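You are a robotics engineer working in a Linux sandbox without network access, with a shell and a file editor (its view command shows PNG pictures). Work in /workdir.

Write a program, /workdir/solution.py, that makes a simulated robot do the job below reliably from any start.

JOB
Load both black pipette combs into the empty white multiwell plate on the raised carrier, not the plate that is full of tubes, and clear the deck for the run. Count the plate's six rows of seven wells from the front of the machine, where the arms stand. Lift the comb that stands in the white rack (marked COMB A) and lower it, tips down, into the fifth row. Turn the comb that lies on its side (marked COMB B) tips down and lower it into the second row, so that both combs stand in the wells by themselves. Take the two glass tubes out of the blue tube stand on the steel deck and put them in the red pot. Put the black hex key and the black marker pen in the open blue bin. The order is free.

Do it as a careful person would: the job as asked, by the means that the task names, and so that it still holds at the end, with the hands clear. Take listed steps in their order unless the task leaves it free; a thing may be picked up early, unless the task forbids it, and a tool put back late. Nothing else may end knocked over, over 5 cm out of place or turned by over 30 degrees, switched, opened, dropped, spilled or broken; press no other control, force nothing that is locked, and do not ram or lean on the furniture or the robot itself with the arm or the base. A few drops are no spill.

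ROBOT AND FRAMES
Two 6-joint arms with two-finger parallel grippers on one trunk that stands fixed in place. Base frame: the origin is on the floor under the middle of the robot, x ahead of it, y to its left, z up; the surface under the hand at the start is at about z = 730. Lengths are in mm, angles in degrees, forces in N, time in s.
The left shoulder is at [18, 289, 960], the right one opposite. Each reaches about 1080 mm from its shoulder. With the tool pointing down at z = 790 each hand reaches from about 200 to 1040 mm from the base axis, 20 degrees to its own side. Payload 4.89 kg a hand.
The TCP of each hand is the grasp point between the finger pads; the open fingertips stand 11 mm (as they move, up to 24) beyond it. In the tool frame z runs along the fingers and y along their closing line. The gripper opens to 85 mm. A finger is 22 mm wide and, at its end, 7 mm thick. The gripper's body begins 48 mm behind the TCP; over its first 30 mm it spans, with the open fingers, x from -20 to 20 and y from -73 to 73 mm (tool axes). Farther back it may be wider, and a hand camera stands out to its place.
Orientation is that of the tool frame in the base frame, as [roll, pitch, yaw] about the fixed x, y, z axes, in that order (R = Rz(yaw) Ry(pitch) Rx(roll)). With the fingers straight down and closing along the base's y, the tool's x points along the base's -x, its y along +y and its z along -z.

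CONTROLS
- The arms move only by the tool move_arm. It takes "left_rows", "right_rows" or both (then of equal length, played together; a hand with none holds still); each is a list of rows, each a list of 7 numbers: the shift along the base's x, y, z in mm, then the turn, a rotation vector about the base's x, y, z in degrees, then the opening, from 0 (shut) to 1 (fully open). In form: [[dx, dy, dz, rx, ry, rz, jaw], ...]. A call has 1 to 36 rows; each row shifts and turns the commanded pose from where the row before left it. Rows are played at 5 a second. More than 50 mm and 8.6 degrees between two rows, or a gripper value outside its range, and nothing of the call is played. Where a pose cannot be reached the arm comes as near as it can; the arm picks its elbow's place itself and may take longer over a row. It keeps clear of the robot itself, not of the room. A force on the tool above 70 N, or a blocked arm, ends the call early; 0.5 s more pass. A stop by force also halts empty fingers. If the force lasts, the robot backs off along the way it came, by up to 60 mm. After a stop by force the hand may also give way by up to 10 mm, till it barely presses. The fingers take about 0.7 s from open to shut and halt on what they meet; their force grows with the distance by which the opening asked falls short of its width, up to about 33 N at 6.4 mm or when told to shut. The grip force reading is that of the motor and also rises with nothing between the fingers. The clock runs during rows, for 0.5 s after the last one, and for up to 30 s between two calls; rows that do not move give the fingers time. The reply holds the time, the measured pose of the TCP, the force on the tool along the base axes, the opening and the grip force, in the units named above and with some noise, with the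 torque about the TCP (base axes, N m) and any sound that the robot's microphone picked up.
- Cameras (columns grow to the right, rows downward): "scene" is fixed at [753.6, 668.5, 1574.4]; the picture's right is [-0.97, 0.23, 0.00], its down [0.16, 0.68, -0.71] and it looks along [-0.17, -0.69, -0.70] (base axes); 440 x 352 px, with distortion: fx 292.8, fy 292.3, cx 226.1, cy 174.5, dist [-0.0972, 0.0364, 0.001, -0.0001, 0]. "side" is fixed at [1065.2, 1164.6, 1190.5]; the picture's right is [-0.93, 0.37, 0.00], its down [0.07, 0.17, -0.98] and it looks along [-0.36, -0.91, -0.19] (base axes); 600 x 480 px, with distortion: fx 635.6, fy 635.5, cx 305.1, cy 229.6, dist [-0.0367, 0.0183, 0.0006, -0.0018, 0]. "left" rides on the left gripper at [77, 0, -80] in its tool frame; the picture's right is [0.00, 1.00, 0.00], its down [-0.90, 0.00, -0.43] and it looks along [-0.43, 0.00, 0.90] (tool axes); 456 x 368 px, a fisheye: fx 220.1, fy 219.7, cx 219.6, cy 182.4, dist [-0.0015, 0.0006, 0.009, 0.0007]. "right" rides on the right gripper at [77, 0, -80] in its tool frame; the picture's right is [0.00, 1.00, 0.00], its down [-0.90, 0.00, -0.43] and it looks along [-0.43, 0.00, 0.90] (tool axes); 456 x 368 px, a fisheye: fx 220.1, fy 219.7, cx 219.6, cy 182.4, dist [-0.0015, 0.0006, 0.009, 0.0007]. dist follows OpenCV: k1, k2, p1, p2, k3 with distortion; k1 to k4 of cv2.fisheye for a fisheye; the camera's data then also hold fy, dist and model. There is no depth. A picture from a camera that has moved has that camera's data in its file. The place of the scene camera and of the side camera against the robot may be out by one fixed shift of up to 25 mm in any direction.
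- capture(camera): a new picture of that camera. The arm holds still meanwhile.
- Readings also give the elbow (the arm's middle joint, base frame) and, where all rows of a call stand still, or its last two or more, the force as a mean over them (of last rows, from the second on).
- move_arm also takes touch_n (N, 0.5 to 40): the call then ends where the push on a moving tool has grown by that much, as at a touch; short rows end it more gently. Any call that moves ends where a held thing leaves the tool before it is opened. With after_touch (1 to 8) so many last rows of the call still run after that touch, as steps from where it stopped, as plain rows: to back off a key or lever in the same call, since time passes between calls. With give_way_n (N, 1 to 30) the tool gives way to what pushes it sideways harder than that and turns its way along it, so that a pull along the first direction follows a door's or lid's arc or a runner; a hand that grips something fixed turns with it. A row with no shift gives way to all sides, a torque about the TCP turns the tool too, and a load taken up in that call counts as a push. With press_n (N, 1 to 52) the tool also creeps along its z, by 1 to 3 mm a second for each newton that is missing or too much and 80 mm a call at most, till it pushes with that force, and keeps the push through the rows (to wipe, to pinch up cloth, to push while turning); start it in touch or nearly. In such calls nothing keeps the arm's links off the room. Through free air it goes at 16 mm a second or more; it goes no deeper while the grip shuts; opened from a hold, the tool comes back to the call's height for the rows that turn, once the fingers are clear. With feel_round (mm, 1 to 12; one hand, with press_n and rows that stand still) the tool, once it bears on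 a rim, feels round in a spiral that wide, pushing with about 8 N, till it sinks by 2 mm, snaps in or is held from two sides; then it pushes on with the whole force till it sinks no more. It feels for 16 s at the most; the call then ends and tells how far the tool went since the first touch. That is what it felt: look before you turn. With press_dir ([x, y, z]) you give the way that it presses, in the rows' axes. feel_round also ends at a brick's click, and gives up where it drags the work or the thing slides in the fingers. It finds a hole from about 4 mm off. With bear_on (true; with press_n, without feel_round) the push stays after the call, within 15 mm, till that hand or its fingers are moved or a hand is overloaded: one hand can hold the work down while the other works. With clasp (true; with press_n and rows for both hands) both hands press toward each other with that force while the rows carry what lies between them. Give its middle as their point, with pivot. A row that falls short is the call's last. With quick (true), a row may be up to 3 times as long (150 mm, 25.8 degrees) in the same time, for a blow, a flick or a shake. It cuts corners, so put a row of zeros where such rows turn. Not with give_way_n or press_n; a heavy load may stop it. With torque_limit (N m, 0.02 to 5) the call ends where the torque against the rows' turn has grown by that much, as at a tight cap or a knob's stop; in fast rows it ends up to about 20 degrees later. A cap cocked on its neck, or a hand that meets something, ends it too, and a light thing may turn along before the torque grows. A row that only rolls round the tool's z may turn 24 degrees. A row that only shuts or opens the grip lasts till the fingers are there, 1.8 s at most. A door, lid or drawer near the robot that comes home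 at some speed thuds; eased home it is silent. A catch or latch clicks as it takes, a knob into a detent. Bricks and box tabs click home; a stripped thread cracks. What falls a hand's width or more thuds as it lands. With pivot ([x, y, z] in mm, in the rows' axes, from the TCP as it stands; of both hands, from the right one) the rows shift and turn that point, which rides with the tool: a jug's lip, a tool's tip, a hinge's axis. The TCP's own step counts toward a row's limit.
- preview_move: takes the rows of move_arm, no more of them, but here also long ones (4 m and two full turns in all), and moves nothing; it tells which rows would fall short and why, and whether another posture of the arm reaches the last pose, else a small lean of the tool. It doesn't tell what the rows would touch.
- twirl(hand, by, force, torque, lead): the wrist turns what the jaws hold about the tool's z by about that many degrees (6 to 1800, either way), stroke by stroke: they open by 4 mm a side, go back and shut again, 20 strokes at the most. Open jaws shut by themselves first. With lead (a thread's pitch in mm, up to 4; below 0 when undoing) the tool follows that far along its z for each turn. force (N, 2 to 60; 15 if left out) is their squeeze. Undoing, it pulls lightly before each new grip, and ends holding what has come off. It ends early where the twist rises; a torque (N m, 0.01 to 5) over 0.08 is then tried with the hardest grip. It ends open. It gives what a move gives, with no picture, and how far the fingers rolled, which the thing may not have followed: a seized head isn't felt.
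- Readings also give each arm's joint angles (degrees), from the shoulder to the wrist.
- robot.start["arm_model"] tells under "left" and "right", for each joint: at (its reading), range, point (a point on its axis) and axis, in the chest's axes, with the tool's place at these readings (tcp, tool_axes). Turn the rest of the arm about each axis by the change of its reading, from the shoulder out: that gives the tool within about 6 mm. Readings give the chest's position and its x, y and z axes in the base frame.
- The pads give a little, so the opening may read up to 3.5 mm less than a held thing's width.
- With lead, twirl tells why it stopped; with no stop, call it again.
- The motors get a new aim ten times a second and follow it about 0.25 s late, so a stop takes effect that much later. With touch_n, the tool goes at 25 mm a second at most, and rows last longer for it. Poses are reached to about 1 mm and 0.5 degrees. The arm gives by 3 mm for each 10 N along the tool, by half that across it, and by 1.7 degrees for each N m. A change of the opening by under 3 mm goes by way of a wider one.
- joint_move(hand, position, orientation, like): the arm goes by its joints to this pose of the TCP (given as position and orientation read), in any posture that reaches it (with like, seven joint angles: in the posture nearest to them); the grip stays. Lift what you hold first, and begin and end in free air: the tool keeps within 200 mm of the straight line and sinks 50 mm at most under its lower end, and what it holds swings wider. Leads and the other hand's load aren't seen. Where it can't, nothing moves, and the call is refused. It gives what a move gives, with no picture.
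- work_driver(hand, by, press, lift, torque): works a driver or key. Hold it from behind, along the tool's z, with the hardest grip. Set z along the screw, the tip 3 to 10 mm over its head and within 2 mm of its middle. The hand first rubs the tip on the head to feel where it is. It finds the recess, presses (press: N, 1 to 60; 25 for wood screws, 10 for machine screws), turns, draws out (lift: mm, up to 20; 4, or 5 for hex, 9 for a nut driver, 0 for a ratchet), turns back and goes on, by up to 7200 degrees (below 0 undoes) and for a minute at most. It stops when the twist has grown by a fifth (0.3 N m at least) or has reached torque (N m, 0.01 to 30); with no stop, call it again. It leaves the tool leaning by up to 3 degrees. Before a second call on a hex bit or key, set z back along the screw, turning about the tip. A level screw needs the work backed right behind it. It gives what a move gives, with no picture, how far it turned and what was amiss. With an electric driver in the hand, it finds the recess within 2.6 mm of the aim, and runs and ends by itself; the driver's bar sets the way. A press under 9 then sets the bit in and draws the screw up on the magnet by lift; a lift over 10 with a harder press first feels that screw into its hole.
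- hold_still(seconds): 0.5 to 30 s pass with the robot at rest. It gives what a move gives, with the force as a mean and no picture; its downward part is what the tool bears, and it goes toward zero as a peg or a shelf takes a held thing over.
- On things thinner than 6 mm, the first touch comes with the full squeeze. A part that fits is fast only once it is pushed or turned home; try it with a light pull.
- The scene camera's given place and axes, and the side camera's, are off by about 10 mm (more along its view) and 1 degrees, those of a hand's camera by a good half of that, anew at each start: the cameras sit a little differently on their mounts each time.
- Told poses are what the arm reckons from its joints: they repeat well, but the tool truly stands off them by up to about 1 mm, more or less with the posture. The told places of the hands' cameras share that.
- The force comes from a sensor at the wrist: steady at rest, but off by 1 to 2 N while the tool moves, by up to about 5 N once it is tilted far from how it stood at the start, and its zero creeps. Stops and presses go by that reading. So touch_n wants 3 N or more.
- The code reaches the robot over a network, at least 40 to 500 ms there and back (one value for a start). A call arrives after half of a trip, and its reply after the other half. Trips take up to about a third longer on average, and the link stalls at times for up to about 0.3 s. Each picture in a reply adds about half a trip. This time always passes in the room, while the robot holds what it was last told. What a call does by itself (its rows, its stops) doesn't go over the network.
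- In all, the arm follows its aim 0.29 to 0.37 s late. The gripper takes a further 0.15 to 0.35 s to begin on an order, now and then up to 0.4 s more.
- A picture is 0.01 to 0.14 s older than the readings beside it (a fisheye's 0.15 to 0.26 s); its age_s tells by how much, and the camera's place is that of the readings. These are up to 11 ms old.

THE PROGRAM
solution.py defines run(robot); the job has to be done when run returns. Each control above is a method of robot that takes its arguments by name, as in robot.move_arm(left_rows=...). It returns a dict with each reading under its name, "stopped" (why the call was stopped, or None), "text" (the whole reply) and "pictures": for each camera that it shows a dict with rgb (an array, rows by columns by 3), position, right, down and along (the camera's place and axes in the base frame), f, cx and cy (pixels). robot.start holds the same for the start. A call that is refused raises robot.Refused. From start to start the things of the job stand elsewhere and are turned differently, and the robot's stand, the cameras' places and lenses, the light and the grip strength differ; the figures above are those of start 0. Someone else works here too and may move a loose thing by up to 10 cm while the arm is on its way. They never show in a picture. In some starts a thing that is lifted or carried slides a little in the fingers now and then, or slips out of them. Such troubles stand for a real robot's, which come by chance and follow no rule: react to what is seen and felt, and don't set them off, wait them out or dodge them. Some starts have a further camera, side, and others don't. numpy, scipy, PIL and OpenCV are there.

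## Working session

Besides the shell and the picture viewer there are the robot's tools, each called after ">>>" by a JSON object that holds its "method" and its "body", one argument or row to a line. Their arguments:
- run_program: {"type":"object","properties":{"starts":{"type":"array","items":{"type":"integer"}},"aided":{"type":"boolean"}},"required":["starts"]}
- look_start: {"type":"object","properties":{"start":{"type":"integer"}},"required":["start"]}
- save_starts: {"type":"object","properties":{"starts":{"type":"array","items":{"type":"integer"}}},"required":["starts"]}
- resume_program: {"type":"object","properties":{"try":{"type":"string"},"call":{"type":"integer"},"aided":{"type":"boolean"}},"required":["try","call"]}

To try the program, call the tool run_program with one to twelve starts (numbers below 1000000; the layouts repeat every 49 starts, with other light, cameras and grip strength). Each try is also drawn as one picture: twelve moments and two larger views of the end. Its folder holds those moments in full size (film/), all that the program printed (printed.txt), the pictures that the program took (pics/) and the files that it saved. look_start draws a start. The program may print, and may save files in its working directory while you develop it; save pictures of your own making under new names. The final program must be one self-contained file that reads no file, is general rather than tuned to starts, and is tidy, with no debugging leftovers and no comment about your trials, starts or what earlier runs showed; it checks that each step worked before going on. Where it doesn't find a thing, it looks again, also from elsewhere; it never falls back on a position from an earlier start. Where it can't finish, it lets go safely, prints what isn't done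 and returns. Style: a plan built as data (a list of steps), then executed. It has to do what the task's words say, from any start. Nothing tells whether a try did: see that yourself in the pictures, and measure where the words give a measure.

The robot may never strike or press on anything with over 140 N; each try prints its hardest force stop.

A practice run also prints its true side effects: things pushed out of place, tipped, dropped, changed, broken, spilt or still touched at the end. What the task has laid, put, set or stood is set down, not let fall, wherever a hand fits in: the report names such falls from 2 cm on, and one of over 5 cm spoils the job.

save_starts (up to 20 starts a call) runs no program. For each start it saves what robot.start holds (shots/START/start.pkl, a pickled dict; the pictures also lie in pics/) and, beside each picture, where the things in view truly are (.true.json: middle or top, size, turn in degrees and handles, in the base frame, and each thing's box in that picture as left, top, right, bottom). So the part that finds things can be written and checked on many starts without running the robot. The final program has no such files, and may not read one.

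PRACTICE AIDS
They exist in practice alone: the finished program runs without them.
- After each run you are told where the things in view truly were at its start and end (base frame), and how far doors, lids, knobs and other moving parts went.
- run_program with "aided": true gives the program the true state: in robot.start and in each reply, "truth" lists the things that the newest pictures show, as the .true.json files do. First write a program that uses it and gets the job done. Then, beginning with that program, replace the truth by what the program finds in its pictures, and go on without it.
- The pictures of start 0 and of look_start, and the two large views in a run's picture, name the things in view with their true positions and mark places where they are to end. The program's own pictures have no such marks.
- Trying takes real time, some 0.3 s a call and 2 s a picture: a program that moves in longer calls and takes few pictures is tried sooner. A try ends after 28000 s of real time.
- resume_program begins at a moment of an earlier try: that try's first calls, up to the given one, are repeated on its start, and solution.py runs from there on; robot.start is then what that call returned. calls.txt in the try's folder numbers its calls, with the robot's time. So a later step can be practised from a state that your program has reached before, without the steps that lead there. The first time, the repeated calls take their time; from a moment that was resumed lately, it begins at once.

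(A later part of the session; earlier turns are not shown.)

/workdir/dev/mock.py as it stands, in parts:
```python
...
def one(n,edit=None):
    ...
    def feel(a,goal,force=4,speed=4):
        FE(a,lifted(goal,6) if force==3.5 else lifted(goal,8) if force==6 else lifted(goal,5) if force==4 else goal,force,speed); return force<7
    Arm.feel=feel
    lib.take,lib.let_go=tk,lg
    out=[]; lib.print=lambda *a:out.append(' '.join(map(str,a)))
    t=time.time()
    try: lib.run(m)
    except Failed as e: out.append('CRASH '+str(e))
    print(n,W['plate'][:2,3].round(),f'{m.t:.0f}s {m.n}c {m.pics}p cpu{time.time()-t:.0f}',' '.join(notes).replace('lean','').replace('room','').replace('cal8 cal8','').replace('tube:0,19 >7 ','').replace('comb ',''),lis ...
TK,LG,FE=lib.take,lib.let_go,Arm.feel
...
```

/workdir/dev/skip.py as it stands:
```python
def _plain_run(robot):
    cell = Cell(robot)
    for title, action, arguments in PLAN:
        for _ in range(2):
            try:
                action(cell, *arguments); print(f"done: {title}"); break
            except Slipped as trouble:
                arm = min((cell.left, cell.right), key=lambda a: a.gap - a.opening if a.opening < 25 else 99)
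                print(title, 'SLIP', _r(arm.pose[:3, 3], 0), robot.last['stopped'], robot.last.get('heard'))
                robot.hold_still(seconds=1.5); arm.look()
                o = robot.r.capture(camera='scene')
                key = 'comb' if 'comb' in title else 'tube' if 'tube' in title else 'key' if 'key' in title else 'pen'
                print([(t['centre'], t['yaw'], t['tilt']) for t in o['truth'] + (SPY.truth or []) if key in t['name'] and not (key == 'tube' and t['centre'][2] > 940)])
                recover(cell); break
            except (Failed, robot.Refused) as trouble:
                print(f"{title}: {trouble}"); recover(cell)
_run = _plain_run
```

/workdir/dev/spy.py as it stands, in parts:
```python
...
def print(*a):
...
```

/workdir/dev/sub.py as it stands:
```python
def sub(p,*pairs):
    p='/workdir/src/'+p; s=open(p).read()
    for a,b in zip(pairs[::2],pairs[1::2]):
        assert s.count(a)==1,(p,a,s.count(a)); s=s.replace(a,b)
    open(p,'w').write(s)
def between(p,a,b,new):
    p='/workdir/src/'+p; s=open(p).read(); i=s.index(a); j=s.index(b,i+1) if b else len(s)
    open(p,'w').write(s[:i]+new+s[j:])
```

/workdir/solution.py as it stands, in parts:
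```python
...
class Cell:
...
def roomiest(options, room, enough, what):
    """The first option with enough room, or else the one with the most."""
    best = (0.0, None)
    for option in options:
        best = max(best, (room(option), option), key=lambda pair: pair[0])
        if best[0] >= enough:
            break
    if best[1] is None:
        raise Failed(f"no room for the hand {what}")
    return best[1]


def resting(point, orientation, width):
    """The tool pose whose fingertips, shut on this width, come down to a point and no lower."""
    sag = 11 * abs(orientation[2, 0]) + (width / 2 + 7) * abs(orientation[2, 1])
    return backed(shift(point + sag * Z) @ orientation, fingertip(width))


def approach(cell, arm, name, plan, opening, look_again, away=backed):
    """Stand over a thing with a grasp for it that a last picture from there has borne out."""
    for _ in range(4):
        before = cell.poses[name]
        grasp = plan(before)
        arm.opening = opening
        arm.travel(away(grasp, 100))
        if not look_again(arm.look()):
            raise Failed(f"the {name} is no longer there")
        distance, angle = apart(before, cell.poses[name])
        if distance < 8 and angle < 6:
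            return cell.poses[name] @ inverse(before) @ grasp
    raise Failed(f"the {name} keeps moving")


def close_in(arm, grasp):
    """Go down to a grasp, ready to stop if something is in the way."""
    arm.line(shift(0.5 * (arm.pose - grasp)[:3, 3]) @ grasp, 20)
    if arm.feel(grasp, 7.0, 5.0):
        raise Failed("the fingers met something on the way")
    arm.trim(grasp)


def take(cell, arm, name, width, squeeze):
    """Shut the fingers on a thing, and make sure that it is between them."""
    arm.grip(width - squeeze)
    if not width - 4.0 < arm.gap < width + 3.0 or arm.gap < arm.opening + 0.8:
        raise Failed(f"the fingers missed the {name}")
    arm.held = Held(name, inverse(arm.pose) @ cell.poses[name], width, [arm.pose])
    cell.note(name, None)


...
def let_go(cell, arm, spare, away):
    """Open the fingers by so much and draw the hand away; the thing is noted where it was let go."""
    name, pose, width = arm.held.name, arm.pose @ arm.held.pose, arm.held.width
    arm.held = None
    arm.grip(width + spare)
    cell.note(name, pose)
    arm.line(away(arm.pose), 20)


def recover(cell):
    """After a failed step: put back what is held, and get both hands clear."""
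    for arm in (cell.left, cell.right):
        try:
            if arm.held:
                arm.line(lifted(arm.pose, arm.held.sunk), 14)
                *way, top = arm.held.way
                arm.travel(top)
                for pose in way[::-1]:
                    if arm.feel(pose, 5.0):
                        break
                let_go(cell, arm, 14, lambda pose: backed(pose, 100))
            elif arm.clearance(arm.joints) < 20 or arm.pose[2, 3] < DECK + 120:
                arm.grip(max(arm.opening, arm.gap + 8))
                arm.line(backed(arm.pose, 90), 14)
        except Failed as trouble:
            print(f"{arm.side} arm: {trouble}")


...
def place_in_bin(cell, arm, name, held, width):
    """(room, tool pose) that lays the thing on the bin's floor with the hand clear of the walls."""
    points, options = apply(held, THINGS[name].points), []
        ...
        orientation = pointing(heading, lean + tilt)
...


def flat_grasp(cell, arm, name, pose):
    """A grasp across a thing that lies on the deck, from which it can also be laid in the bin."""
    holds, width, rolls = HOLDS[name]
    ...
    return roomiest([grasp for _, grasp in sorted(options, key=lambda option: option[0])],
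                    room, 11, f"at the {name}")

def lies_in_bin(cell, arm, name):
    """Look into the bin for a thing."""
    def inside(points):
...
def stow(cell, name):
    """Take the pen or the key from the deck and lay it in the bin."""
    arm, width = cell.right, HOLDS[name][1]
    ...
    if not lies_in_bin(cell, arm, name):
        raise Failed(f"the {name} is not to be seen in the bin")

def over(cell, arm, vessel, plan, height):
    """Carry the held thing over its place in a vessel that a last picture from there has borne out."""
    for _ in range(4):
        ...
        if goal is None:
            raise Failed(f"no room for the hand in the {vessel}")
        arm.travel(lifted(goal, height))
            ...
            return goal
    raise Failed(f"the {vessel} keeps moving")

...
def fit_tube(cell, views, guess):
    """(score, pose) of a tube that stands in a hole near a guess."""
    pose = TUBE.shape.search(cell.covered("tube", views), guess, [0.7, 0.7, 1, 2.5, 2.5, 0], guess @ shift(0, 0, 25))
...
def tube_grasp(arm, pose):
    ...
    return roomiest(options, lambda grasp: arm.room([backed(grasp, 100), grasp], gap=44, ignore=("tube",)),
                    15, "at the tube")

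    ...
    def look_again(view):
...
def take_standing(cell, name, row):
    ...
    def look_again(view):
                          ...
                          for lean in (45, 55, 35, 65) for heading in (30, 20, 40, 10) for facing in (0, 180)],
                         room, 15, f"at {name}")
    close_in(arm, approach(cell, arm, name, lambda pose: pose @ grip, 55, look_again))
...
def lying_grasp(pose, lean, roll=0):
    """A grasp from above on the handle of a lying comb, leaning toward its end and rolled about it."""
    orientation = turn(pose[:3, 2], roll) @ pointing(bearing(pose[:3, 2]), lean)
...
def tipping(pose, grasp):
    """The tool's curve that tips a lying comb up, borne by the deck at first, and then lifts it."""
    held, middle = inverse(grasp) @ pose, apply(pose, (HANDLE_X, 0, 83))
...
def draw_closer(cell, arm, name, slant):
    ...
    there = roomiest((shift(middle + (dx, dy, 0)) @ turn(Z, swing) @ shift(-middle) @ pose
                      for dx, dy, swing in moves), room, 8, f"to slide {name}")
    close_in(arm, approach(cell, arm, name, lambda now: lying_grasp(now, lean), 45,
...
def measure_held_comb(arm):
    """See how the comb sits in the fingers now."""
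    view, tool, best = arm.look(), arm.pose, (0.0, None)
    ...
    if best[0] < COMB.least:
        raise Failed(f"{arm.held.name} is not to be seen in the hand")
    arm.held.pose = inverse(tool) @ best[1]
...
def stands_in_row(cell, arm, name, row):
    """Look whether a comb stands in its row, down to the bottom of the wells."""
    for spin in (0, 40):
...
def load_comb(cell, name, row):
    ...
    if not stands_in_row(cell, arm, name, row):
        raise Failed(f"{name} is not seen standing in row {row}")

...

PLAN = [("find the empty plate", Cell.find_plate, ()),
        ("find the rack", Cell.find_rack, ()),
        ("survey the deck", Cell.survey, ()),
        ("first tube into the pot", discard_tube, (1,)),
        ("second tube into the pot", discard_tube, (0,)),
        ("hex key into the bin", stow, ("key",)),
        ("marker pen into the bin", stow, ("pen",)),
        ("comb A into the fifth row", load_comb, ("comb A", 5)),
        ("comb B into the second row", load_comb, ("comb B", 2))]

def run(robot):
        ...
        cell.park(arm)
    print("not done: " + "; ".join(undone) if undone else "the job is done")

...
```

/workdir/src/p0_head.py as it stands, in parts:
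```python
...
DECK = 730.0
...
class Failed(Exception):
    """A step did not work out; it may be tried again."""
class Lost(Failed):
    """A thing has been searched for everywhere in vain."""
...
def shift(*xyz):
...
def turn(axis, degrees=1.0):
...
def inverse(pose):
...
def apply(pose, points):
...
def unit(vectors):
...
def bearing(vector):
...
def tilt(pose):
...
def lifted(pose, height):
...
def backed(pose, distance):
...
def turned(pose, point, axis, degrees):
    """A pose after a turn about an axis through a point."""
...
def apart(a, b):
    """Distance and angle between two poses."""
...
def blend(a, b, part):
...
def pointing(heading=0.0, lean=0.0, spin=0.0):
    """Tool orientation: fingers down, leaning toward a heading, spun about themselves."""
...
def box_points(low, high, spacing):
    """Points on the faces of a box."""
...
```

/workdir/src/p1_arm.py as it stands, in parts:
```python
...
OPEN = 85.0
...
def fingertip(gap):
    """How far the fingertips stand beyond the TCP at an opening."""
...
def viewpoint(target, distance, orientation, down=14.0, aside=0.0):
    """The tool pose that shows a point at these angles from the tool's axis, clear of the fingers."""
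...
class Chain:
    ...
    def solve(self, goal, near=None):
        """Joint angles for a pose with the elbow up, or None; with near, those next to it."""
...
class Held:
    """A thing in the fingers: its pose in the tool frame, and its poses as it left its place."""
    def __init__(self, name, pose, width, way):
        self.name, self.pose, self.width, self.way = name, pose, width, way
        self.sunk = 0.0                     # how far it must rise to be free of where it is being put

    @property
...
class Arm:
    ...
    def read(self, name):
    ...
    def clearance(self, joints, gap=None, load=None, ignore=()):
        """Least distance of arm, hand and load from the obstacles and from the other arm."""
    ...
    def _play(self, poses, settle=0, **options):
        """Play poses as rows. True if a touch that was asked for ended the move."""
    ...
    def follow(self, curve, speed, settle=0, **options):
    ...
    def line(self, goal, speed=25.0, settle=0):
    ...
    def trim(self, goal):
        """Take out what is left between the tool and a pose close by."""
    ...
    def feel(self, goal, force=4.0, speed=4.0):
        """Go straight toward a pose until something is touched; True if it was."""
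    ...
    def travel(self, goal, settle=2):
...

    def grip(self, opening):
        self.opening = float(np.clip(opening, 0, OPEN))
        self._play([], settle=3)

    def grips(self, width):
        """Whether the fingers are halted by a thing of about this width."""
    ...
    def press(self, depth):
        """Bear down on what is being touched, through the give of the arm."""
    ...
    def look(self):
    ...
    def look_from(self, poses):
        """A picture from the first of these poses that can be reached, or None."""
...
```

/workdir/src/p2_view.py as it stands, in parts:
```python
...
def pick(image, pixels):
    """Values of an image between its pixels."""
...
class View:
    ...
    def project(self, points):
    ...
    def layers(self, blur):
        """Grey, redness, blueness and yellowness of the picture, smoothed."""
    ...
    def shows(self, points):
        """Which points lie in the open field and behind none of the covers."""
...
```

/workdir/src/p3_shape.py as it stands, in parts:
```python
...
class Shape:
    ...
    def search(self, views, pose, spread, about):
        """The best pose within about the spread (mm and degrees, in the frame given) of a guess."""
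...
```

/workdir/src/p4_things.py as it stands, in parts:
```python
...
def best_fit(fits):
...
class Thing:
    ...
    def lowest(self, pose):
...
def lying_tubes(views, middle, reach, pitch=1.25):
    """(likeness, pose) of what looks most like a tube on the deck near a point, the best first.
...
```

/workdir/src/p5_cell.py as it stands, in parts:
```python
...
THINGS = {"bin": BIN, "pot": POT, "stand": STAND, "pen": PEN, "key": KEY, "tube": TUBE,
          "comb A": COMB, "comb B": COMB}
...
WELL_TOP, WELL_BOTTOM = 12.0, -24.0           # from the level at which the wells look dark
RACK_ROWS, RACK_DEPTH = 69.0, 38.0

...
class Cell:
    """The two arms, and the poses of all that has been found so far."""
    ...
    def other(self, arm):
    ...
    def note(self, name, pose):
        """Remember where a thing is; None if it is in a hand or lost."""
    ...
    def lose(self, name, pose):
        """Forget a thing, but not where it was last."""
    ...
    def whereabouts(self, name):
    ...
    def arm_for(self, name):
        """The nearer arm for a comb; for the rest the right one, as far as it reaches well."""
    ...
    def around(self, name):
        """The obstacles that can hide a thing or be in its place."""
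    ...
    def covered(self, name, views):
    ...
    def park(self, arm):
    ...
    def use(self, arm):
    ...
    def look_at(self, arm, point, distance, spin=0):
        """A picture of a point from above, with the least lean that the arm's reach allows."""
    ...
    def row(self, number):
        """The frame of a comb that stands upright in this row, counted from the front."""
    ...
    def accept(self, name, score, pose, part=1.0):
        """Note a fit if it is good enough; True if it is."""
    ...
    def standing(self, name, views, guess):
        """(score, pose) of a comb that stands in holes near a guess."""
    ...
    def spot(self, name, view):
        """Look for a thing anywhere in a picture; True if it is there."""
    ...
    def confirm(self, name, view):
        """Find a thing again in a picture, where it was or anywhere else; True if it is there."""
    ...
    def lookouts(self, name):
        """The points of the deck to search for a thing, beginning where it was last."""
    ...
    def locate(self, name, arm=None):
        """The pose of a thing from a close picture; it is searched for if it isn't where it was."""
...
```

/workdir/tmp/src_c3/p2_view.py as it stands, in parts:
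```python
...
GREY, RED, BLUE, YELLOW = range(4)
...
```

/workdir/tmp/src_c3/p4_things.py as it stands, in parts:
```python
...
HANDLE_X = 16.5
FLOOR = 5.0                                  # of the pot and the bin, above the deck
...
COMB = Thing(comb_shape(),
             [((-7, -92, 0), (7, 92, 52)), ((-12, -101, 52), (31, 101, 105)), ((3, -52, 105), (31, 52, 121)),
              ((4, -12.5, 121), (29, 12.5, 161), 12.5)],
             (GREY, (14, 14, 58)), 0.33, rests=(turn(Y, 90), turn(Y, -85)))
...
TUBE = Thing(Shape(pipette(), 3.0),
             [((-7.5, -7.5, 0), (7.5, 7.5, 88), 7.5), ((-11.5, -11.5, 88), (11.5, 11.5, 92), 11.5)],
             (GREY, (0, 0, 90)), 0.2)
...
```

```bash
cd /workdir && sed -i 's/RACK_ROWS, RACK_DEPTH = 69.0, 38.0/RACK_ROWS, RACK_DEPTH = 68.0, 38.0/' src/p5_cell.py && cat > src/p6_job.py <<'E'


# ---------------------------------------------------------------- taking and putting

def roomiest(options, room, enough, what):
    """The first option with enough room, or else the one with the most."""
    best = (0.0, None)
    for option in options:
        best = max(best, (room(option), option), key=lambda pair: pair[0])
        if best[0] >= enough:
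            break
    if best[1] is None:
        raise Failed(f"no room for the hand {what}")
    return best[1]


def resting(point, orientation, width):
    """The tool pose whose fingertips, shut on this width, come down to a point and no lower."""
    sag = 11 * abs(orientation[2, 0]) + (width / 2 + 7) * abs(orientation[2, 1])
    return backed(shift(point + sag * Z) @ orientation, fingertip(width))


def approach(cell, arm, name, plan, opening, look_again, away=backed):
    """Stand over a thing with a grasp for it that a last picture from there has borne out."""
    cell.use(arm)
    for _ in range(4):
        before = cell.poses[name]
        grasp = plan(before)
        arm.opening = opening
        arm.travel(away(grasp, 100))
        if not look_again(arm.look()):
            cell.lose(name, before)
            raise Failed(f"the {name} is no longer there")
        distance, angle = apart(before, cell.poses[name])
        if distance < 8 and angle < 6:
            return cell.poses[name] @ inverse(before) @ grasp
    raise Failed(f"the {name} keeps moving")


def close_in(arm, grasp):
    """Go down to a grasp, ready to stop if something is in the way."""
    arm.line(shift(0.5 * (arm.pose - grasp)[:3, 3]) @ grasp, 20)
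    if arm.feel(grasp, 7.0, 5.0):
        raise Failed("the fingers met something on the way")
    arm.trim(grasp)


def take(cell, arm, name, width, opening):
    """Shut the fingers on a thing toward an opening, and make sure that it is between them."""
    arm.grip(opening)
    if not arm.grips(width):
        raise Failed(f"the fingers missed the {name}")
    arm.held = Held(name, inverse(arm.pose) @ cell.poses[name], width, [cell.poses[name]])
    cell.note(name, None)


def carry(arm, curve, speed):
    """Take the held thing off its place along a curve of the tool, and remember the way back."""
    arm.held.way += [curve(part) @ arm.held.pose for part in np.linspace(0, 1, 9)[1:]]
    arm.follow(curve, speed)


def over(cell, arm, vessel, plan, height):
    """Carry the held thing over its place in a vessel that a last picture from there has borne out."""
    for _ in range(4):
        if cell.poses[vessel] is None:
            cell.locate(vessel, arm)
        before, goal = cell.poses[vessel], plan()
        if goal is None:
            raise Failed(f"no room for the hand in the {vessel}")
        arm.travel(lifted(goal, height))
        if not cell.confirm(vessel, arm.look()):
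            cell.locate(vessel, arm)
            continue
        distance, angle = apart(before, cell.poses[vessel])
        if distance < 8 and angle < 6:
            goal = cell.poses[vessel] @ inverse(before) @ goal
            arm.trim(lifted(goal, height))
            return goal
    raise Failed(f"the {vessel} keeps moving")


def lower(arm, goal, margin):
    """Lower the held thing until it rests on the floor of a vessel."""
    arm.held.free_at = arm.pose[2, 3]
    if not arm.feel(lifted(goal, margin), 8.0, 5.0):
        arm.feel(lifted(goal, -6), 3.5, 1.6)
    if arm.pose[2, 3] - goal[2, 3] > 25:
        raise Failed(f"the {arm.held.name} caught on something above the floor")


def let_go(cell, arm, spare, away):
    """Open the fingers by so much and draw the hand away; the thing is noted where it was let go."""
    held, arm.held = arm.held, None
    cell.note(held.name, arm.pose @ held.pose)
    arm.grip(held.width + spare)
    arm.line(away(arm.pose), 20)


def put_back(cell, arm):
    """Take the held thing back the way it came, and set it down."""
    *way, top = [pose @ inverse(arm.held.pose) for pose in arm.held.way]
    if arm.held.free_at > arm.pose[2, 3]:
        arm.line(lifted(arm.pose, arm.held.free_at - arm.pose[2, 3]), 14)
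    try:
        arm.travel(top)
    except Failed:
        way = [lifted(arm.pose, DECK - arm.pose[2, 3])]
    for pose in way[::-1]:
        if arm.feel(pose, 10.0):
            break
    let_go(cell, arm, 14, lambda pose: backed(pose, 100))


def recover(cell):
    """After a failed step: set down what is held, and get both hands clear."""
    for arm in (cell.left, cell.right):
        try:
            if arm.held:
                put_back(cell, arm)
            elif arm.clearance(arm.joints) < 20 or arm.pose[2, 3] < DECK + 100:
                arm.grip(max(arm.opening, arm.gap + 8))
                arm.line(backed(arm.pose, 90), 14)
        except (Failed, cell.robot.Refused) as trouble:
            print(f"{arm.side} arm: {trouble}")


# ---------------------------------------------------------------- pen and key into the bin

# Where each can be taken (point, direction of the bar there), the rolls of the hand that it allows,
# its thickness, and the opening to ask for: a hard squeeze would make the key shoot out
HOLDS = {"pen": ([((x, 0, 0), X) for x in (3, 25, -20, 45, -45)], (0, 14, -14), 17.0, 13.0),
         "key": ([((14, 0, 0), X), ((45, 21, 0), Y), ((-15, 0, 0), X), ((-36, 0, 0), X)], (0,), 5.5, 3.3)}


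def place_in_bin(cell, arm, name, held, width):
    """(room, tool pose) that lays the thing on the bin's floor with the hand clear of the walls."""
    points, options = apply(held, THINGS[name].points), []
    lean = np.degrees(np.arctan(held[0, 2] / held[2, 2]))          # of the tool, when the thing is level
    for heading, slope, x in itertools.product((180, 0), (0, -8, 8), range(-70, 71, 14)):
        orientation = pointing(heading, lean + slope)
        spread = apply(orientation, points)
        goal = cell.poses["bin"] @ shift(x, 0, FLOOR - spread[:, 2].min()) @ orientation
        joints = arm.chain.solve(goal)
        if joints is not None:
            room = arm.clearance(joints, width + 11, points, ("deck", "pen", "key"))
            beside = arm.clearance(joints, width + 11, points, ("deck", "bin", name))
            options.append((min(room, 4) + 0.1 * min(beside, 8) - 0.1 * abs(slope) - 0.001 * abs(x), room, goal))
    for _, room, goal in sorted(options, key=lambda option: -option[0])[:8]:
        if arm.room([lifted(goal, 150), goal], gap=width, load=points, ignore=("deck", "pen", "key")) > room - 1:
            return room, goal
    return -np.inf, None


def flat_grasp(cell, arm, name, pose):
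    """A grasp across a thing that lies on the deck, from which it can also be laid in the bin."""
    holds, rolls, width, _ = HOLDS[name]
    options = []
    for (rank, (point, along)), flip, lean, roll in itertools.product(
            enumerate(holds), (0, 180), (0, 10, -10, 18, -18, 26, -26, 34, -34), rolls):
        orientation = pointing(bearing(pose[:3, :3] @ along) + flip, lean) @ turn(X, roll)
        tips = np.r_[apply(pose, point)[:2], DECK + 0.15 * width]
        options.append((abs(lean) + 12 * rank + 2 * abs(roll), resting(tips, orientation, width)))

    def room(grasp):
        here = arm.room([backed(grasp, 100), grasp], gap=width + 14, ignore=("deck", name))
        return here if here <= 0 else min(here, 3 * place_in_bin(cell, arm, name, inverse(grasp) @ pose, width)[0])

    return roomiest([grasp for _, grasp in sorted(options, key=lambda option: option[0])],
                    room, 11, f"at the {name}")


def within_bin(cell, points):
    return (np.abs(apply(inverse(cell.poses["bin"]), points)[..., :2]) < (112, 69)).all(-1)


def lies_in_bin(cell, name):
    """Look into the bin for a thing."""
    thing, arm = THINGS[name], cell.use(cell.right)
    for spin in (0, 70, -70):
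        view = cell.look_at(arm, apply(cell.poses["bin"], (0, 0, FLOOR)), 280, spin)
        if view and cell.confirm("bin", view):
            fits = [thing.spot(cell.covered(name, [view]), rest, DECK + FLOOR,
                               lambda points: within_bin(cell, points)) for rest in thing.rests]
            if cell.accept(name, *best_fit(fits), 0.8):
                return True
    return False


def stow(cell, name):
    """Take the pen or the key from the deck and lay it in the bin."""
    *_, width, opening = HOLDS[name]
    if cell.poses["bin"] is None:
        cell.locate("bin")
    if within_bin(cell, cell.whereabouts(name)) and lies_in_bin(cell, name):
        return
    try:
        cell.locate(name)
    except Lost:
        if lies_in_bin(cell, name):
            return
        raise
    arm = cell.arm_for(name)
    grasp = approach(cell, arm, name, lambda pose: flat_grasp(cell, arm, name, pose), width + 14,
                     lambda view: cell.confirm(name, view))
    if width > 10:
        close_in(arm, grasp)
    else:
        close_in(arm, lifted(grasp, 6))
        arm.feel(lifted(grasp, -5), 4.0, 1.0)
        arm.press(3.5)
    take(cell, arm, name, width, opening)
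    start = arm.pose
    carry(arm, lambda part: backed(start, 100 * part), 20)
    lower(arm, over(cell, arm, "bin", lambda: place_in_bin(cell, arm, name, arm.held.pose, width)[1], 150), 10)
    let_go(cell, arm, 11, lambda pose: lifted(pose, 150))
    if not lies_in_bin(cell, name):
        raise Failed(f"the {name} is not to be seen in the bin")


# ---------------------------------------------------------------- tubes into the pot

STAND_HOLES = [(0, 36.0 * k, 11) for k in range(-2, 3)]          # where a tube's tip rests


def fit_tube(cell, views, guess):
    """(score, pose) of a tube that stands in a hole near a guess."""
    pose = TUBE.shape.search(cell.covered("tube", views), guess, [0.7, 0.7, 1, 3, 3, 0], guess @ shift(0, 0, 25))
    return TUBE.shape.score(views, pose), pose


def tube_in_stand(cell, arm):
    """Look from two sides for a tube in the stand; True if there is one."""
    stand = cell.locate("stand", arm)
    views = [arm.look_from(viewpoint(apply(stand, (0, 0, 70)), distance, pointing(heading, lean))
                           for lean in (12, 24) for distance in (200, 250)) for heading in (-35, 35)]
    fits = [fit_tube(cell, list(filter(None, views)), stand @ shift(hole)) for hole in STAND_HOLES]
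    return cell.accept("tube", *best_fit(fits))


def draw_tube(cell, arm):
    """Take a tube by its flange and draw it out of the stand."""
    def plan(pose):
        options = [resting(apply(pose, (0, 0, 78)), pointing(heading, lean), 23)
                   for lean in (0, 10, 20) for heading in (0, 30, -30, 60, -60, 90, -90)]
        return roomiest(options, lambda grasp: arm.room([backed(grasp, 100), grasp], gap=44, ignore=("tube",)),
                        15, "at the tube")

    close_in(arm, approach(cell, arm, "tube", plan, 44, lambda view: cell.accept(
        "tube", *fit_tube(cell, [view], cell.poses["tube"]), 0.7)))
    take(cell, arm, "tube", 23, 18.5)
    start = arm.pose
    carry(arm, lambda part: lifted(start, 100 * part), 12)


def find_lying_tube(cell, arm):
    """The pose of a tube that has fallen on the deck."""
    def tubes_near(point, distance, spins, reach):
        views = list(filter(None, [cell.look_at(arm, point, distance, spin) for spin in spins]))
        for view in views:
            view.covers = cell.around("tube") + cell.obstacles.get("pen", []) + cell.obstacles.get("key", [])
        return lying_tubes(views, point, reach)

    for point in cell.lookouts("tube"):
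        for rough, guess in tubes_near(point, 330, (0, 70), 200)[:2]:
            if rough > 0.32:
                likeness, pose = tubes_near(apply(guess, TUBE.middle), 230, (-50, 0, 50), 40)[0]
                if likeness > 0.45:
                    return pose
    raise Lost("a tube is nowhere to be seen")


def pick_up_tube(cell, arm):
    """Take a lying tube aslant, so that either end of it can go down into the pot."""
    found = find_lying_tube(cell, arm)

    def room(option):
        pose, grasp = option
        here = arm.room([backed(grasp, 100), grasp], gap=30, ignore=("deck", "tube"))
        return here if here <= 0 else min(here, place_in_pot(cell, arm, inverse(grasp) @ pose, 15)[0])

    pose, grasp = roomiest([(pose, resting(np.r_[apply(pose, (0, 0, 56))[:2], DECK + 2.5],
                                           pointing(bearing(pose[:3, 2]), lean), 15))
                            for lean in (-50, -40, -30) for pose in (found, found @ shift(0, 0, 92) @ turn(X, 180))],
                           room, 10, "at the lying tube")
    cell.note("tube", pose)
    arm.opening = 30
    arm.travel(backed(grasp, 100))
    close_in(arm, grasp)
    take(cell, arm, "tube", 15, 10.0)
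    carry(arm, lambda part: backed(grasp, 100 * part), 14)


def place_in_pot(cell, arm, held, width):
    """(room, tool pose) that stands a tube on the pot's floor, leaning away from the one before."""
    side, best = (-1) ** cell.tubes_in_pot, (0.0, None)
    for (offset, lean), heading in itertools.product(((9, 7), (-2, 16), (-12, 25)),
                                                     (0, 30, -30, 60, -60, 120, -120, 180)):
        goal = (cell.poses["pot"] @ turn(Z, heading) @ shift(offset * side, 0, FLOOR) @ turn(Y, lean * side)
                @ turn(Z, -bearing(-held[0, :3])) @ inverse(held))
        way, hand = [lifted(goal, 110), goal], dict(gap=width + 8, load=np.zeros((0, 3)))
        room = min(arm.room(way, ignore=("deck", "pot", "tube"), **hand),
                   6 * arm.room(way, ignore=("deck", "tube"), **hand))
        best = max(best, (room, goal), key=lambda option: option[0])
        if room > 12:
            break
    return best


def one_more_in_pot(cell, arm):
    """Look whether more of the pot's red inside is paled by glass than before."""
    for spin in (0, 70):
        view = cell.look_at(arm, apply(cell.poses["pot"], (0, 0, 80)), 190, spin)
        if view and cell.confirm("pot", view):
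            mouth = box_points((-40, -40, 80), (40, 40, 80), 1.0)
            mouth = apply(cell.poses["pot"], mouth[np.hypot(mouth[:, 0], mouth[:, 1]) < 40])
            colours = pick(view.layers(1.0), view.project(mouth[view.shows(mouth)]))
            pale = np.mean(colours[:, RED] < 0.45 * colours[:, GREY])
            if pale > cell.glass_in_pot + 0.035:
                cell.tubes_in_pot, cell.glass_in_pot = cell.tubes_in_pot + 1, pale
                return True
    return False


def discard_tube(cell):
    """Put one more tube into the pot: from the stand, or from the deck if it has fallen."""
    arm = cell.use(cell.right)
    if cell.poses["pot"] is None:
        cell.locate("pot", arm)
    if "tube" in cell.lost and one_more_in_pot(cell, arm):
        return
    (draw_tube if tube_in_stand(cell, arm) else pick_up_tube)(cell, arm)
    lower(arm, over(cell, arm, "pot", lambda: place_in_pot(cell, arm, arm.held.pose, arm.held.width)[1], 110), 15)
    let_go(cell, arm, 8, lambda pose: lifted(pose, 110))
    pose = cell.poses["tube"]
    cell.note("tube", None)
    if not one_more_in_pot(cell, arm):
        cell.lose("tube", pose)
        raise Failed("the tube is not to be seen in the pot")


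# ---------------------------------------------------------------- combs into the plate

HOVER = WELL_TOP - WELL_BOTTOM + 22


def seats(cell, row):
    """Frames to stand a comb in, the best first: its row, or the rack to take it anew from there.

    A comb leans toward its back plate, so both combs should have it on the same side.
    """
    in_rack = cell.rack @ shift(-RACK_ROWS, 0, -RACK_DEPTH)
    return [frame @ turn(Z, facing) for facing in (0, 180) for frame in (cell.row(row), in_rack)]


def seat_room(arm, name, held, frame):
    """The room that the arm has to stand a comb, held so, in a frame."""
    points, goal = apply(held, COMB.points), frame @ inverse(held)
    above = arm.room([lifted(goal, HOVER + 30), lifted(goal, HOVER)], gap=25, load=points, ignore=(name,))
    return above if above <= 0 else min(above, arm.room([lifted(goal, HOVER), goal, backed(goal, 70)],
                                                        gap=45, load=points[:0], ignore=(name,)))


def take_standing(cell, name, row):
    """Draw a comb straight up out of the holes it stands in; (arm, frame to stand it in)."""
    def room(option):
        grip, frame = option
        grasp = cell.poses[name] @ grip
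        here = arm.room([backed(grasp, 100), grasp, lifted(grasp, 120)], gap=55, ignore=(name,))
        return here if here <= 0 else min(here, seat_room(arm, name, inverse(grip), frame))

    arm = cell.use(cell.right)
    grip, frame = roomiest([(shift(HANDLE_X, 0, 147) @ pointing(heading + facing, lean),
                             cell.row(row) @ turn(Z, facing)) for facing in (0, 180)
                            for lean in (45, 55, 35, 65) for heading in (30, 20, 40, 10)], room, 15, f"at {name}")
    close_in(arm, approach(cell, arm, name, lambda pose: pose @ grip, 55, lambda view: cell.accept(
        name, *cell.standing(name, [view], cell.poses[name]), 0.85)))
    take(cell, arm, name, 25, 0)
    start, comb = arm.pose, arm.pose @ arm.held.pose
    pivot, axis = apply(comb, (0, 0, 18)), unit(np.cross(comb[:3, 2], Z))
    carry(arm, lambda part: lifted(turned(start, pivot, axis, tilt(comb) * min(1.0, 4 * part)), 120 * part), 12)
    return arm, frame


def lying_grasp(pose, lean, roll=0):
    """A grasp from above on the handle of a lying comb, leaning toward its end and rolled about it."""
    orientation = turn(pose[:3, 2], roll) @ pointing(bearing(pose[:3, 2]), lean + 90 - tilt(pose))
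    tips = apply(pose, (HANDLE_X, 0, 136 + 0.27 * abs(lean))) + 10 * orientation[:3, 2]
    return resting(np.r_[tips[:2], max(tips[2] - 5, DECK + 2)], orientation, 25)


def tipping(pose, grasp):
    """The tool's curve that tips a lying comb up, borne by the deck at first, and then lifts it."""
    middle, axis = apply(pose, (HANDLE_X, 0, 83)), unit(np.cross(pose[:3, 2], Z))
    spare = 2 if COMB.lowest(pose) < DECK + 3 and abs(tilt(pose) - 88) < 6 else 60

    def curve(part):
        comb = turned(pose, middle, axis, tilt(pose) * part)
        rise = COMB.lowest(pose) - COMB.lowest(comb) + spare * part
        return lifted(comb, rise + 120 * max(0.0, (part - 0.55) / 0.45) ** 1.5) @ inverse(pose) @ grasp

    return curve


def tipping_room(arm, name, pose, slant):
    grasp = lying_grasp(pose, *slant)
    if arm.chain.solve(lifted(grasp, 100)) is None:
        return -np.inf
    way = [lifted(grasp, 100)] + [tipping(pose, grasp)(part) for part in np.linspace(0, 1, 7)]
    return arm.room(way, gap=40, ignore=("deck", name))


def plan_slide(arm, name, pose, slant):
    """(lean of the grasp, new pose) to slide a lying comb to where the arm can tip it up, or None."""
    free, middle = dict(gap=45, ignore=("deck", name)), apply(pose, COMB.middle)
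    moves = sorted(itertools.product(range(-250, 151, 25), range(-150, 151, 25), range(-180, 180, 15)),
                   key=lambda move: np.hypot(1.3 * move[0], move[1]) + abs(move[2]))

    def room(there):
        farther = shift(12 * unit(middle - arm.chain.base) * (X + Y)) @ there
        if tipping_room(arm, name, farther, slant) < 15:
            return 0.0
        goal = lying_grasp(there, lean)
        return min(arm.room([grasp, goal], load=load, **free) + crowding, arm.room([goal, backed(goal, 110)], **free))

    try:
        lean = roomiest((0, 8, 16, 22, 28, -10, -22, -35, -50), lambda lean: arm.room(
            [backed(lying_grasp(pose, lean), 100), lying_grasp(pose, lean)], **free), 15, f"at {name}")
        grasp = lying_grasp(pose, lean)
        load = apply(inverse(grasp) @ pose, COMB.points)
        crowding = max(0.0, 10 - arm.room([grasp], load=load, **free))
        return lean, roomiest((shift(dx, dy, 0) @ turned(pose, middle, Z, swing) for dx, dy, swing in moves),
                              room, 8, f"to slide {name}")
    except Failed:
        return None


def slide(cell, arm, name, lean, there):
    close_in(arm, approach(cell, arm, name, lambda now: lying_grasp(now, lean), 45,
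                           lambda view: cell.confirm(name, view)))
    take(cell, arm, name, 25, 0)
    start, goal = arm.pose, there @ inverse(arm.held.pose)
    carry(arm, lambda part: lifted(blend(start, goal, part), min(1.5, 12 * part, 12 - 12 * part)), 10)
    let_go(cell, arm, 20, lambda now: backed(now, 110))


def take_lying(cell, name, row):
    """Turn a lying comb tips down by its handle; (arm, frame to stand it in).

    If it lies out of reach for that, it is only slid to a better place, and the result is None.
    """
    pose, near = cell.poses[name], cell.arm_for(name)
    for frame, arm in itertools.product(seats(cell, row), (near, cell.other(near))):
        rooms = {(lean, roll): seat_room(arm, name, inverse(lying_grasp(pose, lean, roll)) @ pose, frame)
                 for leans in ((-16, -20), (-35,), (-50,)) for roll in (0, 6, -6, 11, -11) for lean in leans}
        slants = sorted((slant for slant in rooms if rooms[slant] > 2), key=lambda slant: -min(rooms[slant], 12))
        for slant in slants:
            if tipping_room(arm, name, pose, slant) > 8:
                close_in(arm, approach(cell, arm, name, lambda now: lying_grasp(now, *slant), 40,
                                       lambda view: cell.confirm(name, view), lifted))
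                take(cell, arm, name, 25, 0)
                carry(arm, tipping(arm.pose @ arm.held.pose, arm.pose), 12)
                return arm, frame
        move = plan_slide(arm, name, pose, slants[0]) if slants else None
        if move:
            return slide(cell, arm, name, *move)
    raise Failed(f"no way to take {name} as it lies")


def measure_held_comb(arm):
    """See how the comb sits in the fingers now."""
    view, tool = arm.look(), arm.pose
    guess, about = tool @ arm.held.pose, tool.copy()
    about[:3, 0] = unit(np.cross(tool[:3, 1], guess[:3, 2]))
    about[:3, 2] = np.cross(about[:3, 0], tool[:3, 1])
    poses = [COMB.shape.search([view], guess, widen * np.array([3, 2, 4, 1.5, 5, 3]), about) for widen in (0.5, 1, 2)]
    score, pose = best_fit((COMB.shape.score([view], pose), pose) for pose in poses)
    if score < COMB.least:
        arm.stay()
        raise Failed(f"{arm.held.name} is not to be seen in the hand")
    arm.held.pose = inverse(tool) @ pose


def seat(arm, frame):
    """Lower the held comb into a row of holes until its tips rest on their bottoms."""
    measure_held_comb(arm)
    if seat_room(arm, arm.held.name, arm.held.pose, frame) <= 0:
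        raise Failed("no room for the hand over the holes")
    arm.travel(lifted(frame, HOVER + 15) @ inverse(arm.held.pose))
    for dx, dy in ((0, 0), (0, 0), (2.5, 0), (-2.5, 0), (0, 2.5), (0, -2.5), (5, 0), (-5, 0)):
        aim = shift(dx, dy, 0) @ frame
        for _ in range(3):
            measure_held_comb(arm)
            distance, angle = apart(arm.pose @ arm.held.pose, lifted(aim, HOVER))
            arm.line(lifted(aim, HOVER) @ inverse(arm.held.pose), 10, settle=2)
            if distance < 2 and angle < 1.5:
                break
        goal = aim @ inverse(arm.held.pose)
        arm.trim(lifted(goal, HOVER))
        arm.held.free_at = arm.pose[2, 3]
        arm.feel(lifted(goal, -8), 6.0, 2.5)
        if arm.pose[2, 3] - goal[2, 3] < 6:
            return
        arm.line(lifted(goal, HOVER), 8, settle=2)
    raise Failed("the tips do not go into the holes")


def stands_in_row(cell, name, row):
    """Look whether a comb stands in its row, down to the bottom of the wells."""
    frame = cell.row(row)
    if np.linalg.norm((cell.whereabouts(name) - frame[:3, 3])[:2]) > 60:
        return False
    arm = cell.use(cell.arm_for(name))
    for spin in (0, 40, -40):
        view = cell.look_at(arm, apply(frame, (0, 0, 100)), 230, spin)
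        if view:
            score, pose = best_fit(cell.standing(name, [view], frame @ turn(Z, facing) @ turn(Y, 6))
                                   for facing in (0, 180))
            miss = np.abs(apply(inverse(frame), pose[:3, 3]))
            if (miss < (8, 6, 6)).all() and tilt(pose) < 13 and cell.accept(name, score, pose, 0.85):
                return True
    return False


def load_comb(cell, name, row):
    """Bring a comb, wherever it stands or lies, to stand in its row."""
    for _ in range(6):
        if stands_in_row(cell, name, row):
            return
        if cell.poses.get(name) is None or tilt(cell.poses[name]) > 45:
            cell.locate(name)
        taken = (take_standing if tilt(cell.poses[name]) <= 45 else take_lying)(cell, name, row)
        if taken:
            seat(*taken)
            let_go(cell, taken[0], 20, lambda pose: backed(pose, 70))
    raise Failed(f"{name} is not seen standing in row {row}")


# ---------------------------------------------------------------- the plan

# (title, action, its arguments, whether the later steps depend on it)
PLAN = [("find the empty plate", Cell.find_plate, (), True),
        ("find the rack", Cell.find_rack, (), True),
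        ("survey the deck", Cell.survey, (), True),
        ("first tube into the pot", discard_tube, (), False),
        ("second tube into the pot", discard_tube, (), False),
        ("hex key into the bin", stow, ("key",), False),
        ("marker pen into the bin", stow, ("pen",), False),
        ("comb A into the fifth row", load_comb, ("comb A", 5), False),
        ("comb B into the second row", load_comb, ("comb B", 2), False),
        ("comb A still in its row", load_comb, ("comb A", 5), False),
        ("left hand clear", lambda cell: cell.park(cell.left), (), False),
        ("right hand clear", lambda cell: cell.park(cell.right), (), False)]


def attempt(cell, title, action, arguments):
    """Try a step up to five times, or until two searches have failed; True if it worked."""
    left = 5
    while left > 0:
        try:
            action(cell, *arguments)
            print(f"done: {title}")
            return True
        except (Failed, cell.robot.Refused) as trouble:
            print(f"{title}: {trouble}")
            left -= 3 if isinstance(trouble, Lost) else 1
            recover(cell)
    return False


def run(robot):
    cell, undone = Cell(robot), []
    for number, (title, action, arguments, vital) in enumerate(PLAN):
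        if not attempt(cell, title, action, arguments):
            undone.append(title)
            if vital:
                undone += [step[0] for step in PLAN[number + 1:]]
                break
    print("not done: " + "; ".join(undone) if undone else "the job is done")
E
cat > tmp/e.py <<'E'
exec(open('dev/sub.py').read())
sub('p1_arm.py','''        self.sunk = 0.0                     # how far it must rise to be free of where it is being put
''','''        self.free_at = 0.0                  # the tool's height at which it is free of where it is being put
''','''    def grip(self, opening):
        self.opening = float(np.clip(opening, 0, OPEN))
        self._play([], settle=3)
''','''    def stay(self):
        self._play([], settle=3)

    def grip(self, opening):
        self.opening = float(np.clip(opening, 0, OPEN))
        self.stay()
''')
E
python3 tmp/e.py; cat dev/m2.py; sed -n 1,200p dev/mock.py
```

```text
from mock import *
import traceback
def why(a,q,**k):
    c=a.cell; full=c.obstacles; out={}
    for n in full:
        if full[n]: out[n]=round(a.clearance(q,ignore=[m for m in full if m!=n],**k))
    return {n:v for n,v in out.items() if v<30}
R0=Arm._route
def route(a,goal):
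    try: return R0(a,goal)
    except Failed:
        print('route',a.pose[:3,3],a.joints,why(a,a.joints),'->',a.chain.forward(goal)[0][:3,3],goal,why(a,goal)); raise
Arm._route=route
D0=lib.draw_closer
def dc(c,a,name,row):
    p=c.poses[name]
    for lean in(8,16,22,28):
        g=lying_grasp(p,lean)
        print(lean,[None if (q:=a.chain.solve(x)) is None else why(a,q,gap=45) for x in(g,backed(g,110))])
    D0(c,a,name,row)
for n in sys.argv[1:]: one(int(n))
from lib import *
import lib, json
exec(open('/workdir/dev/truth.py').read())
class Mock:
    class Refused(Exception): pass
    def __init__(s,st):
        s.start=st; s.r={k:v for k,v in st.items()}; s.ch={k:Chain(st,k) for k in('left','right')}; s.block={'left':0,'right':0}; s.t=0; s.n=0; s.pics=0
    def move_arm(s,left_rows=None,right_rows=None,**k):
        side='left' if left_rows else 'right'; rows=left_rows or right_rows; ch=s.ch[side]
        r=dict(s.r); q=np.array(r[side+'_joint angles'],float); P=toolpose(r,side)
        for row in rows:
            if np.linalg.norm(row[:3])>50 or np.linalg.norm(row[3:6])>8.6: raise s.Refused(str(row))
            Q=turn(row[3:6])@P; Q[:3,3]=P[:3,3]+row[:3]; P=Q
            j=ch.solve(P,q[ch.used])
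            if j is None: print('   MOCK unreachable',side,P[:3,3]); break
            q[ch.used]=j; s.t+=.2
        s.t+=.8; s.n+=1
        P=ch.forward(q[ch.used])[0]
        r[side+'_position']=P[:3,3]; r[side+'_orientation']=Rotation.from_matrix(P[:3,:3]).as_euler('xyz',degrees=True); r[side+'_joint angles']=q
        r[side+'_finger_gap']=max(rows[-1][6]*85,s.block[side]); r['stopped']=None; s.r=r; return r
def one(n,edit=None):
    st=pickle.load(open(f'shots/{n}/start.pkl','rb')); T={}
    for f in glob.glob(f'shots/{n}/pics/*.true.json'):
        d=json.load(open(f)); d=d if isinstance(d,list) else d.get('things',d)
        for t in d: T[(t['name'],tuple(t.get('centre',t.get('top'))))]=t
    W=true_poses(T.values())
    if 'plate' not in W or any(k not in W for k in('pot','bin','pen','key')): print(n,'incomplete',list(W)); return
    off=shift(W['plate'][:3,3]-[880.6,-183,991.4])
    W['rack']=off@placed(702,340,774,0); W['stand']=off@placed(650,-310,730,0)
    W['comb A']=off@shift(632.6,340,735.8)@turn(Y,5.3); W['comb B']=off@shift(915,91,751)@turn(Z,8)@turn(Y,90)@shift(-10,0,-80.5)
    W['tubes']=[W['stand']@shift(0,0,11),W['stand']@shift(0,72,11)]
    if edit: edit(W)
    if os.environ.get('W'): print({k:(W[k][:2,3].round(),round(bearing(W[k][:3,0]))) for k in('pen','key','bin','pot','stand')})
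    m=Mock(st); notes=[]
    class V: covers=[]
    def look(a): m.pics+=1; return V()
    Arm.look=look
    Grid.find=lambda g,v:W['plate' if g is WELLS else 'rack']
    def cal(g,vs): notes.append(f'cal{len(vs)}'); return W['plate' if g is WELLS else 'rack'],np.zeros(6)
    Grid.calibrate=cal
    def spot(c,name,v): c.note(name,W[name]); return True
    Cell.spot=Cell.confirm=spot
    Cell.standing=lambda c,name,v,g:(1,W[name])
    lib.fit_tube=lambda c,v,g:max([(float(apart(g,t)[0]<9),t) for t in W['tubes']]+[(0,g)],key=lambda x:x[0])
    lib.lies_in_bin=lambda c,a,nm:c.look_at(a,apply(c.poses['bin'],(0,0,5)),300) is not None
    lib.measure_held_comb=lambda a:None
    def tk(c,a,name,w,sq):
        m.block[a.side]=w-.5
        notes.append(f"{name}:lean{angle_between(a.pose[:3,2],-Z):.0f},room{a.clearance(a.joints,ignore=('deck',name)):.0f}")
        if name=='tube': W['tubes']=[t for t in W['tubes'] if apart(t,c.poses['tube'])[0]>5]
        TK(c,a,name,w,sq)
    def lg(c,a,sp,away):
        nm=a.held.name; W[nm]=a.pose@a.held.pose; m.block[a.side]=0
        notes.append(f">{a.clearance(a.joints,load=np.zeros((0,3)),ignore=('deck',)):.0f}")
        if nm=='comb B': notes.append(str((apply(W[nm],COMB.middle)-off[:3,3])[:2].round())+f'{bearing(W[nm][:3,2]):.0f}')
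        LG(c,a,sp,away)
    def feel(a,goal,force=4,speed=4):
        FE(a,lifted(goal,6) if force==3.5 else lifted(goal,8) if force==6 else lifted(goal,5) if force==4 else goal,force,speed); return force<7
    Arm.feel=feel
    lib.take,lib.let_go=tk,lg
    out=[]; lib.print=lambda *a:out.append(' '.join(map(str,a)))
    t=time.time()
    try: lib.run(m)
    except Failed as e: out.append('CRASH '+str(e))
    print(n,W['plate'][:2,3].round(),f'{m.t:.0f}s {m.n}c {m.pics}p cpu{time.time()-t:.0f}',' '.join(notes).replace('lean','').replace('room','').replace('cal8 cal8','').replace('tube:0,19 >7 ','').replace('comb ',''),list(dict.fromkeys(o for o in out if not o.startswith(('done','not done')) and o!='the job is done'))[:4],flush=True)
TK,LG,FE=lib.take,lib.let_go,Arm.feel
if __name__=='__main__':
    for n in sys.argv[1:]: one(int(n))
```

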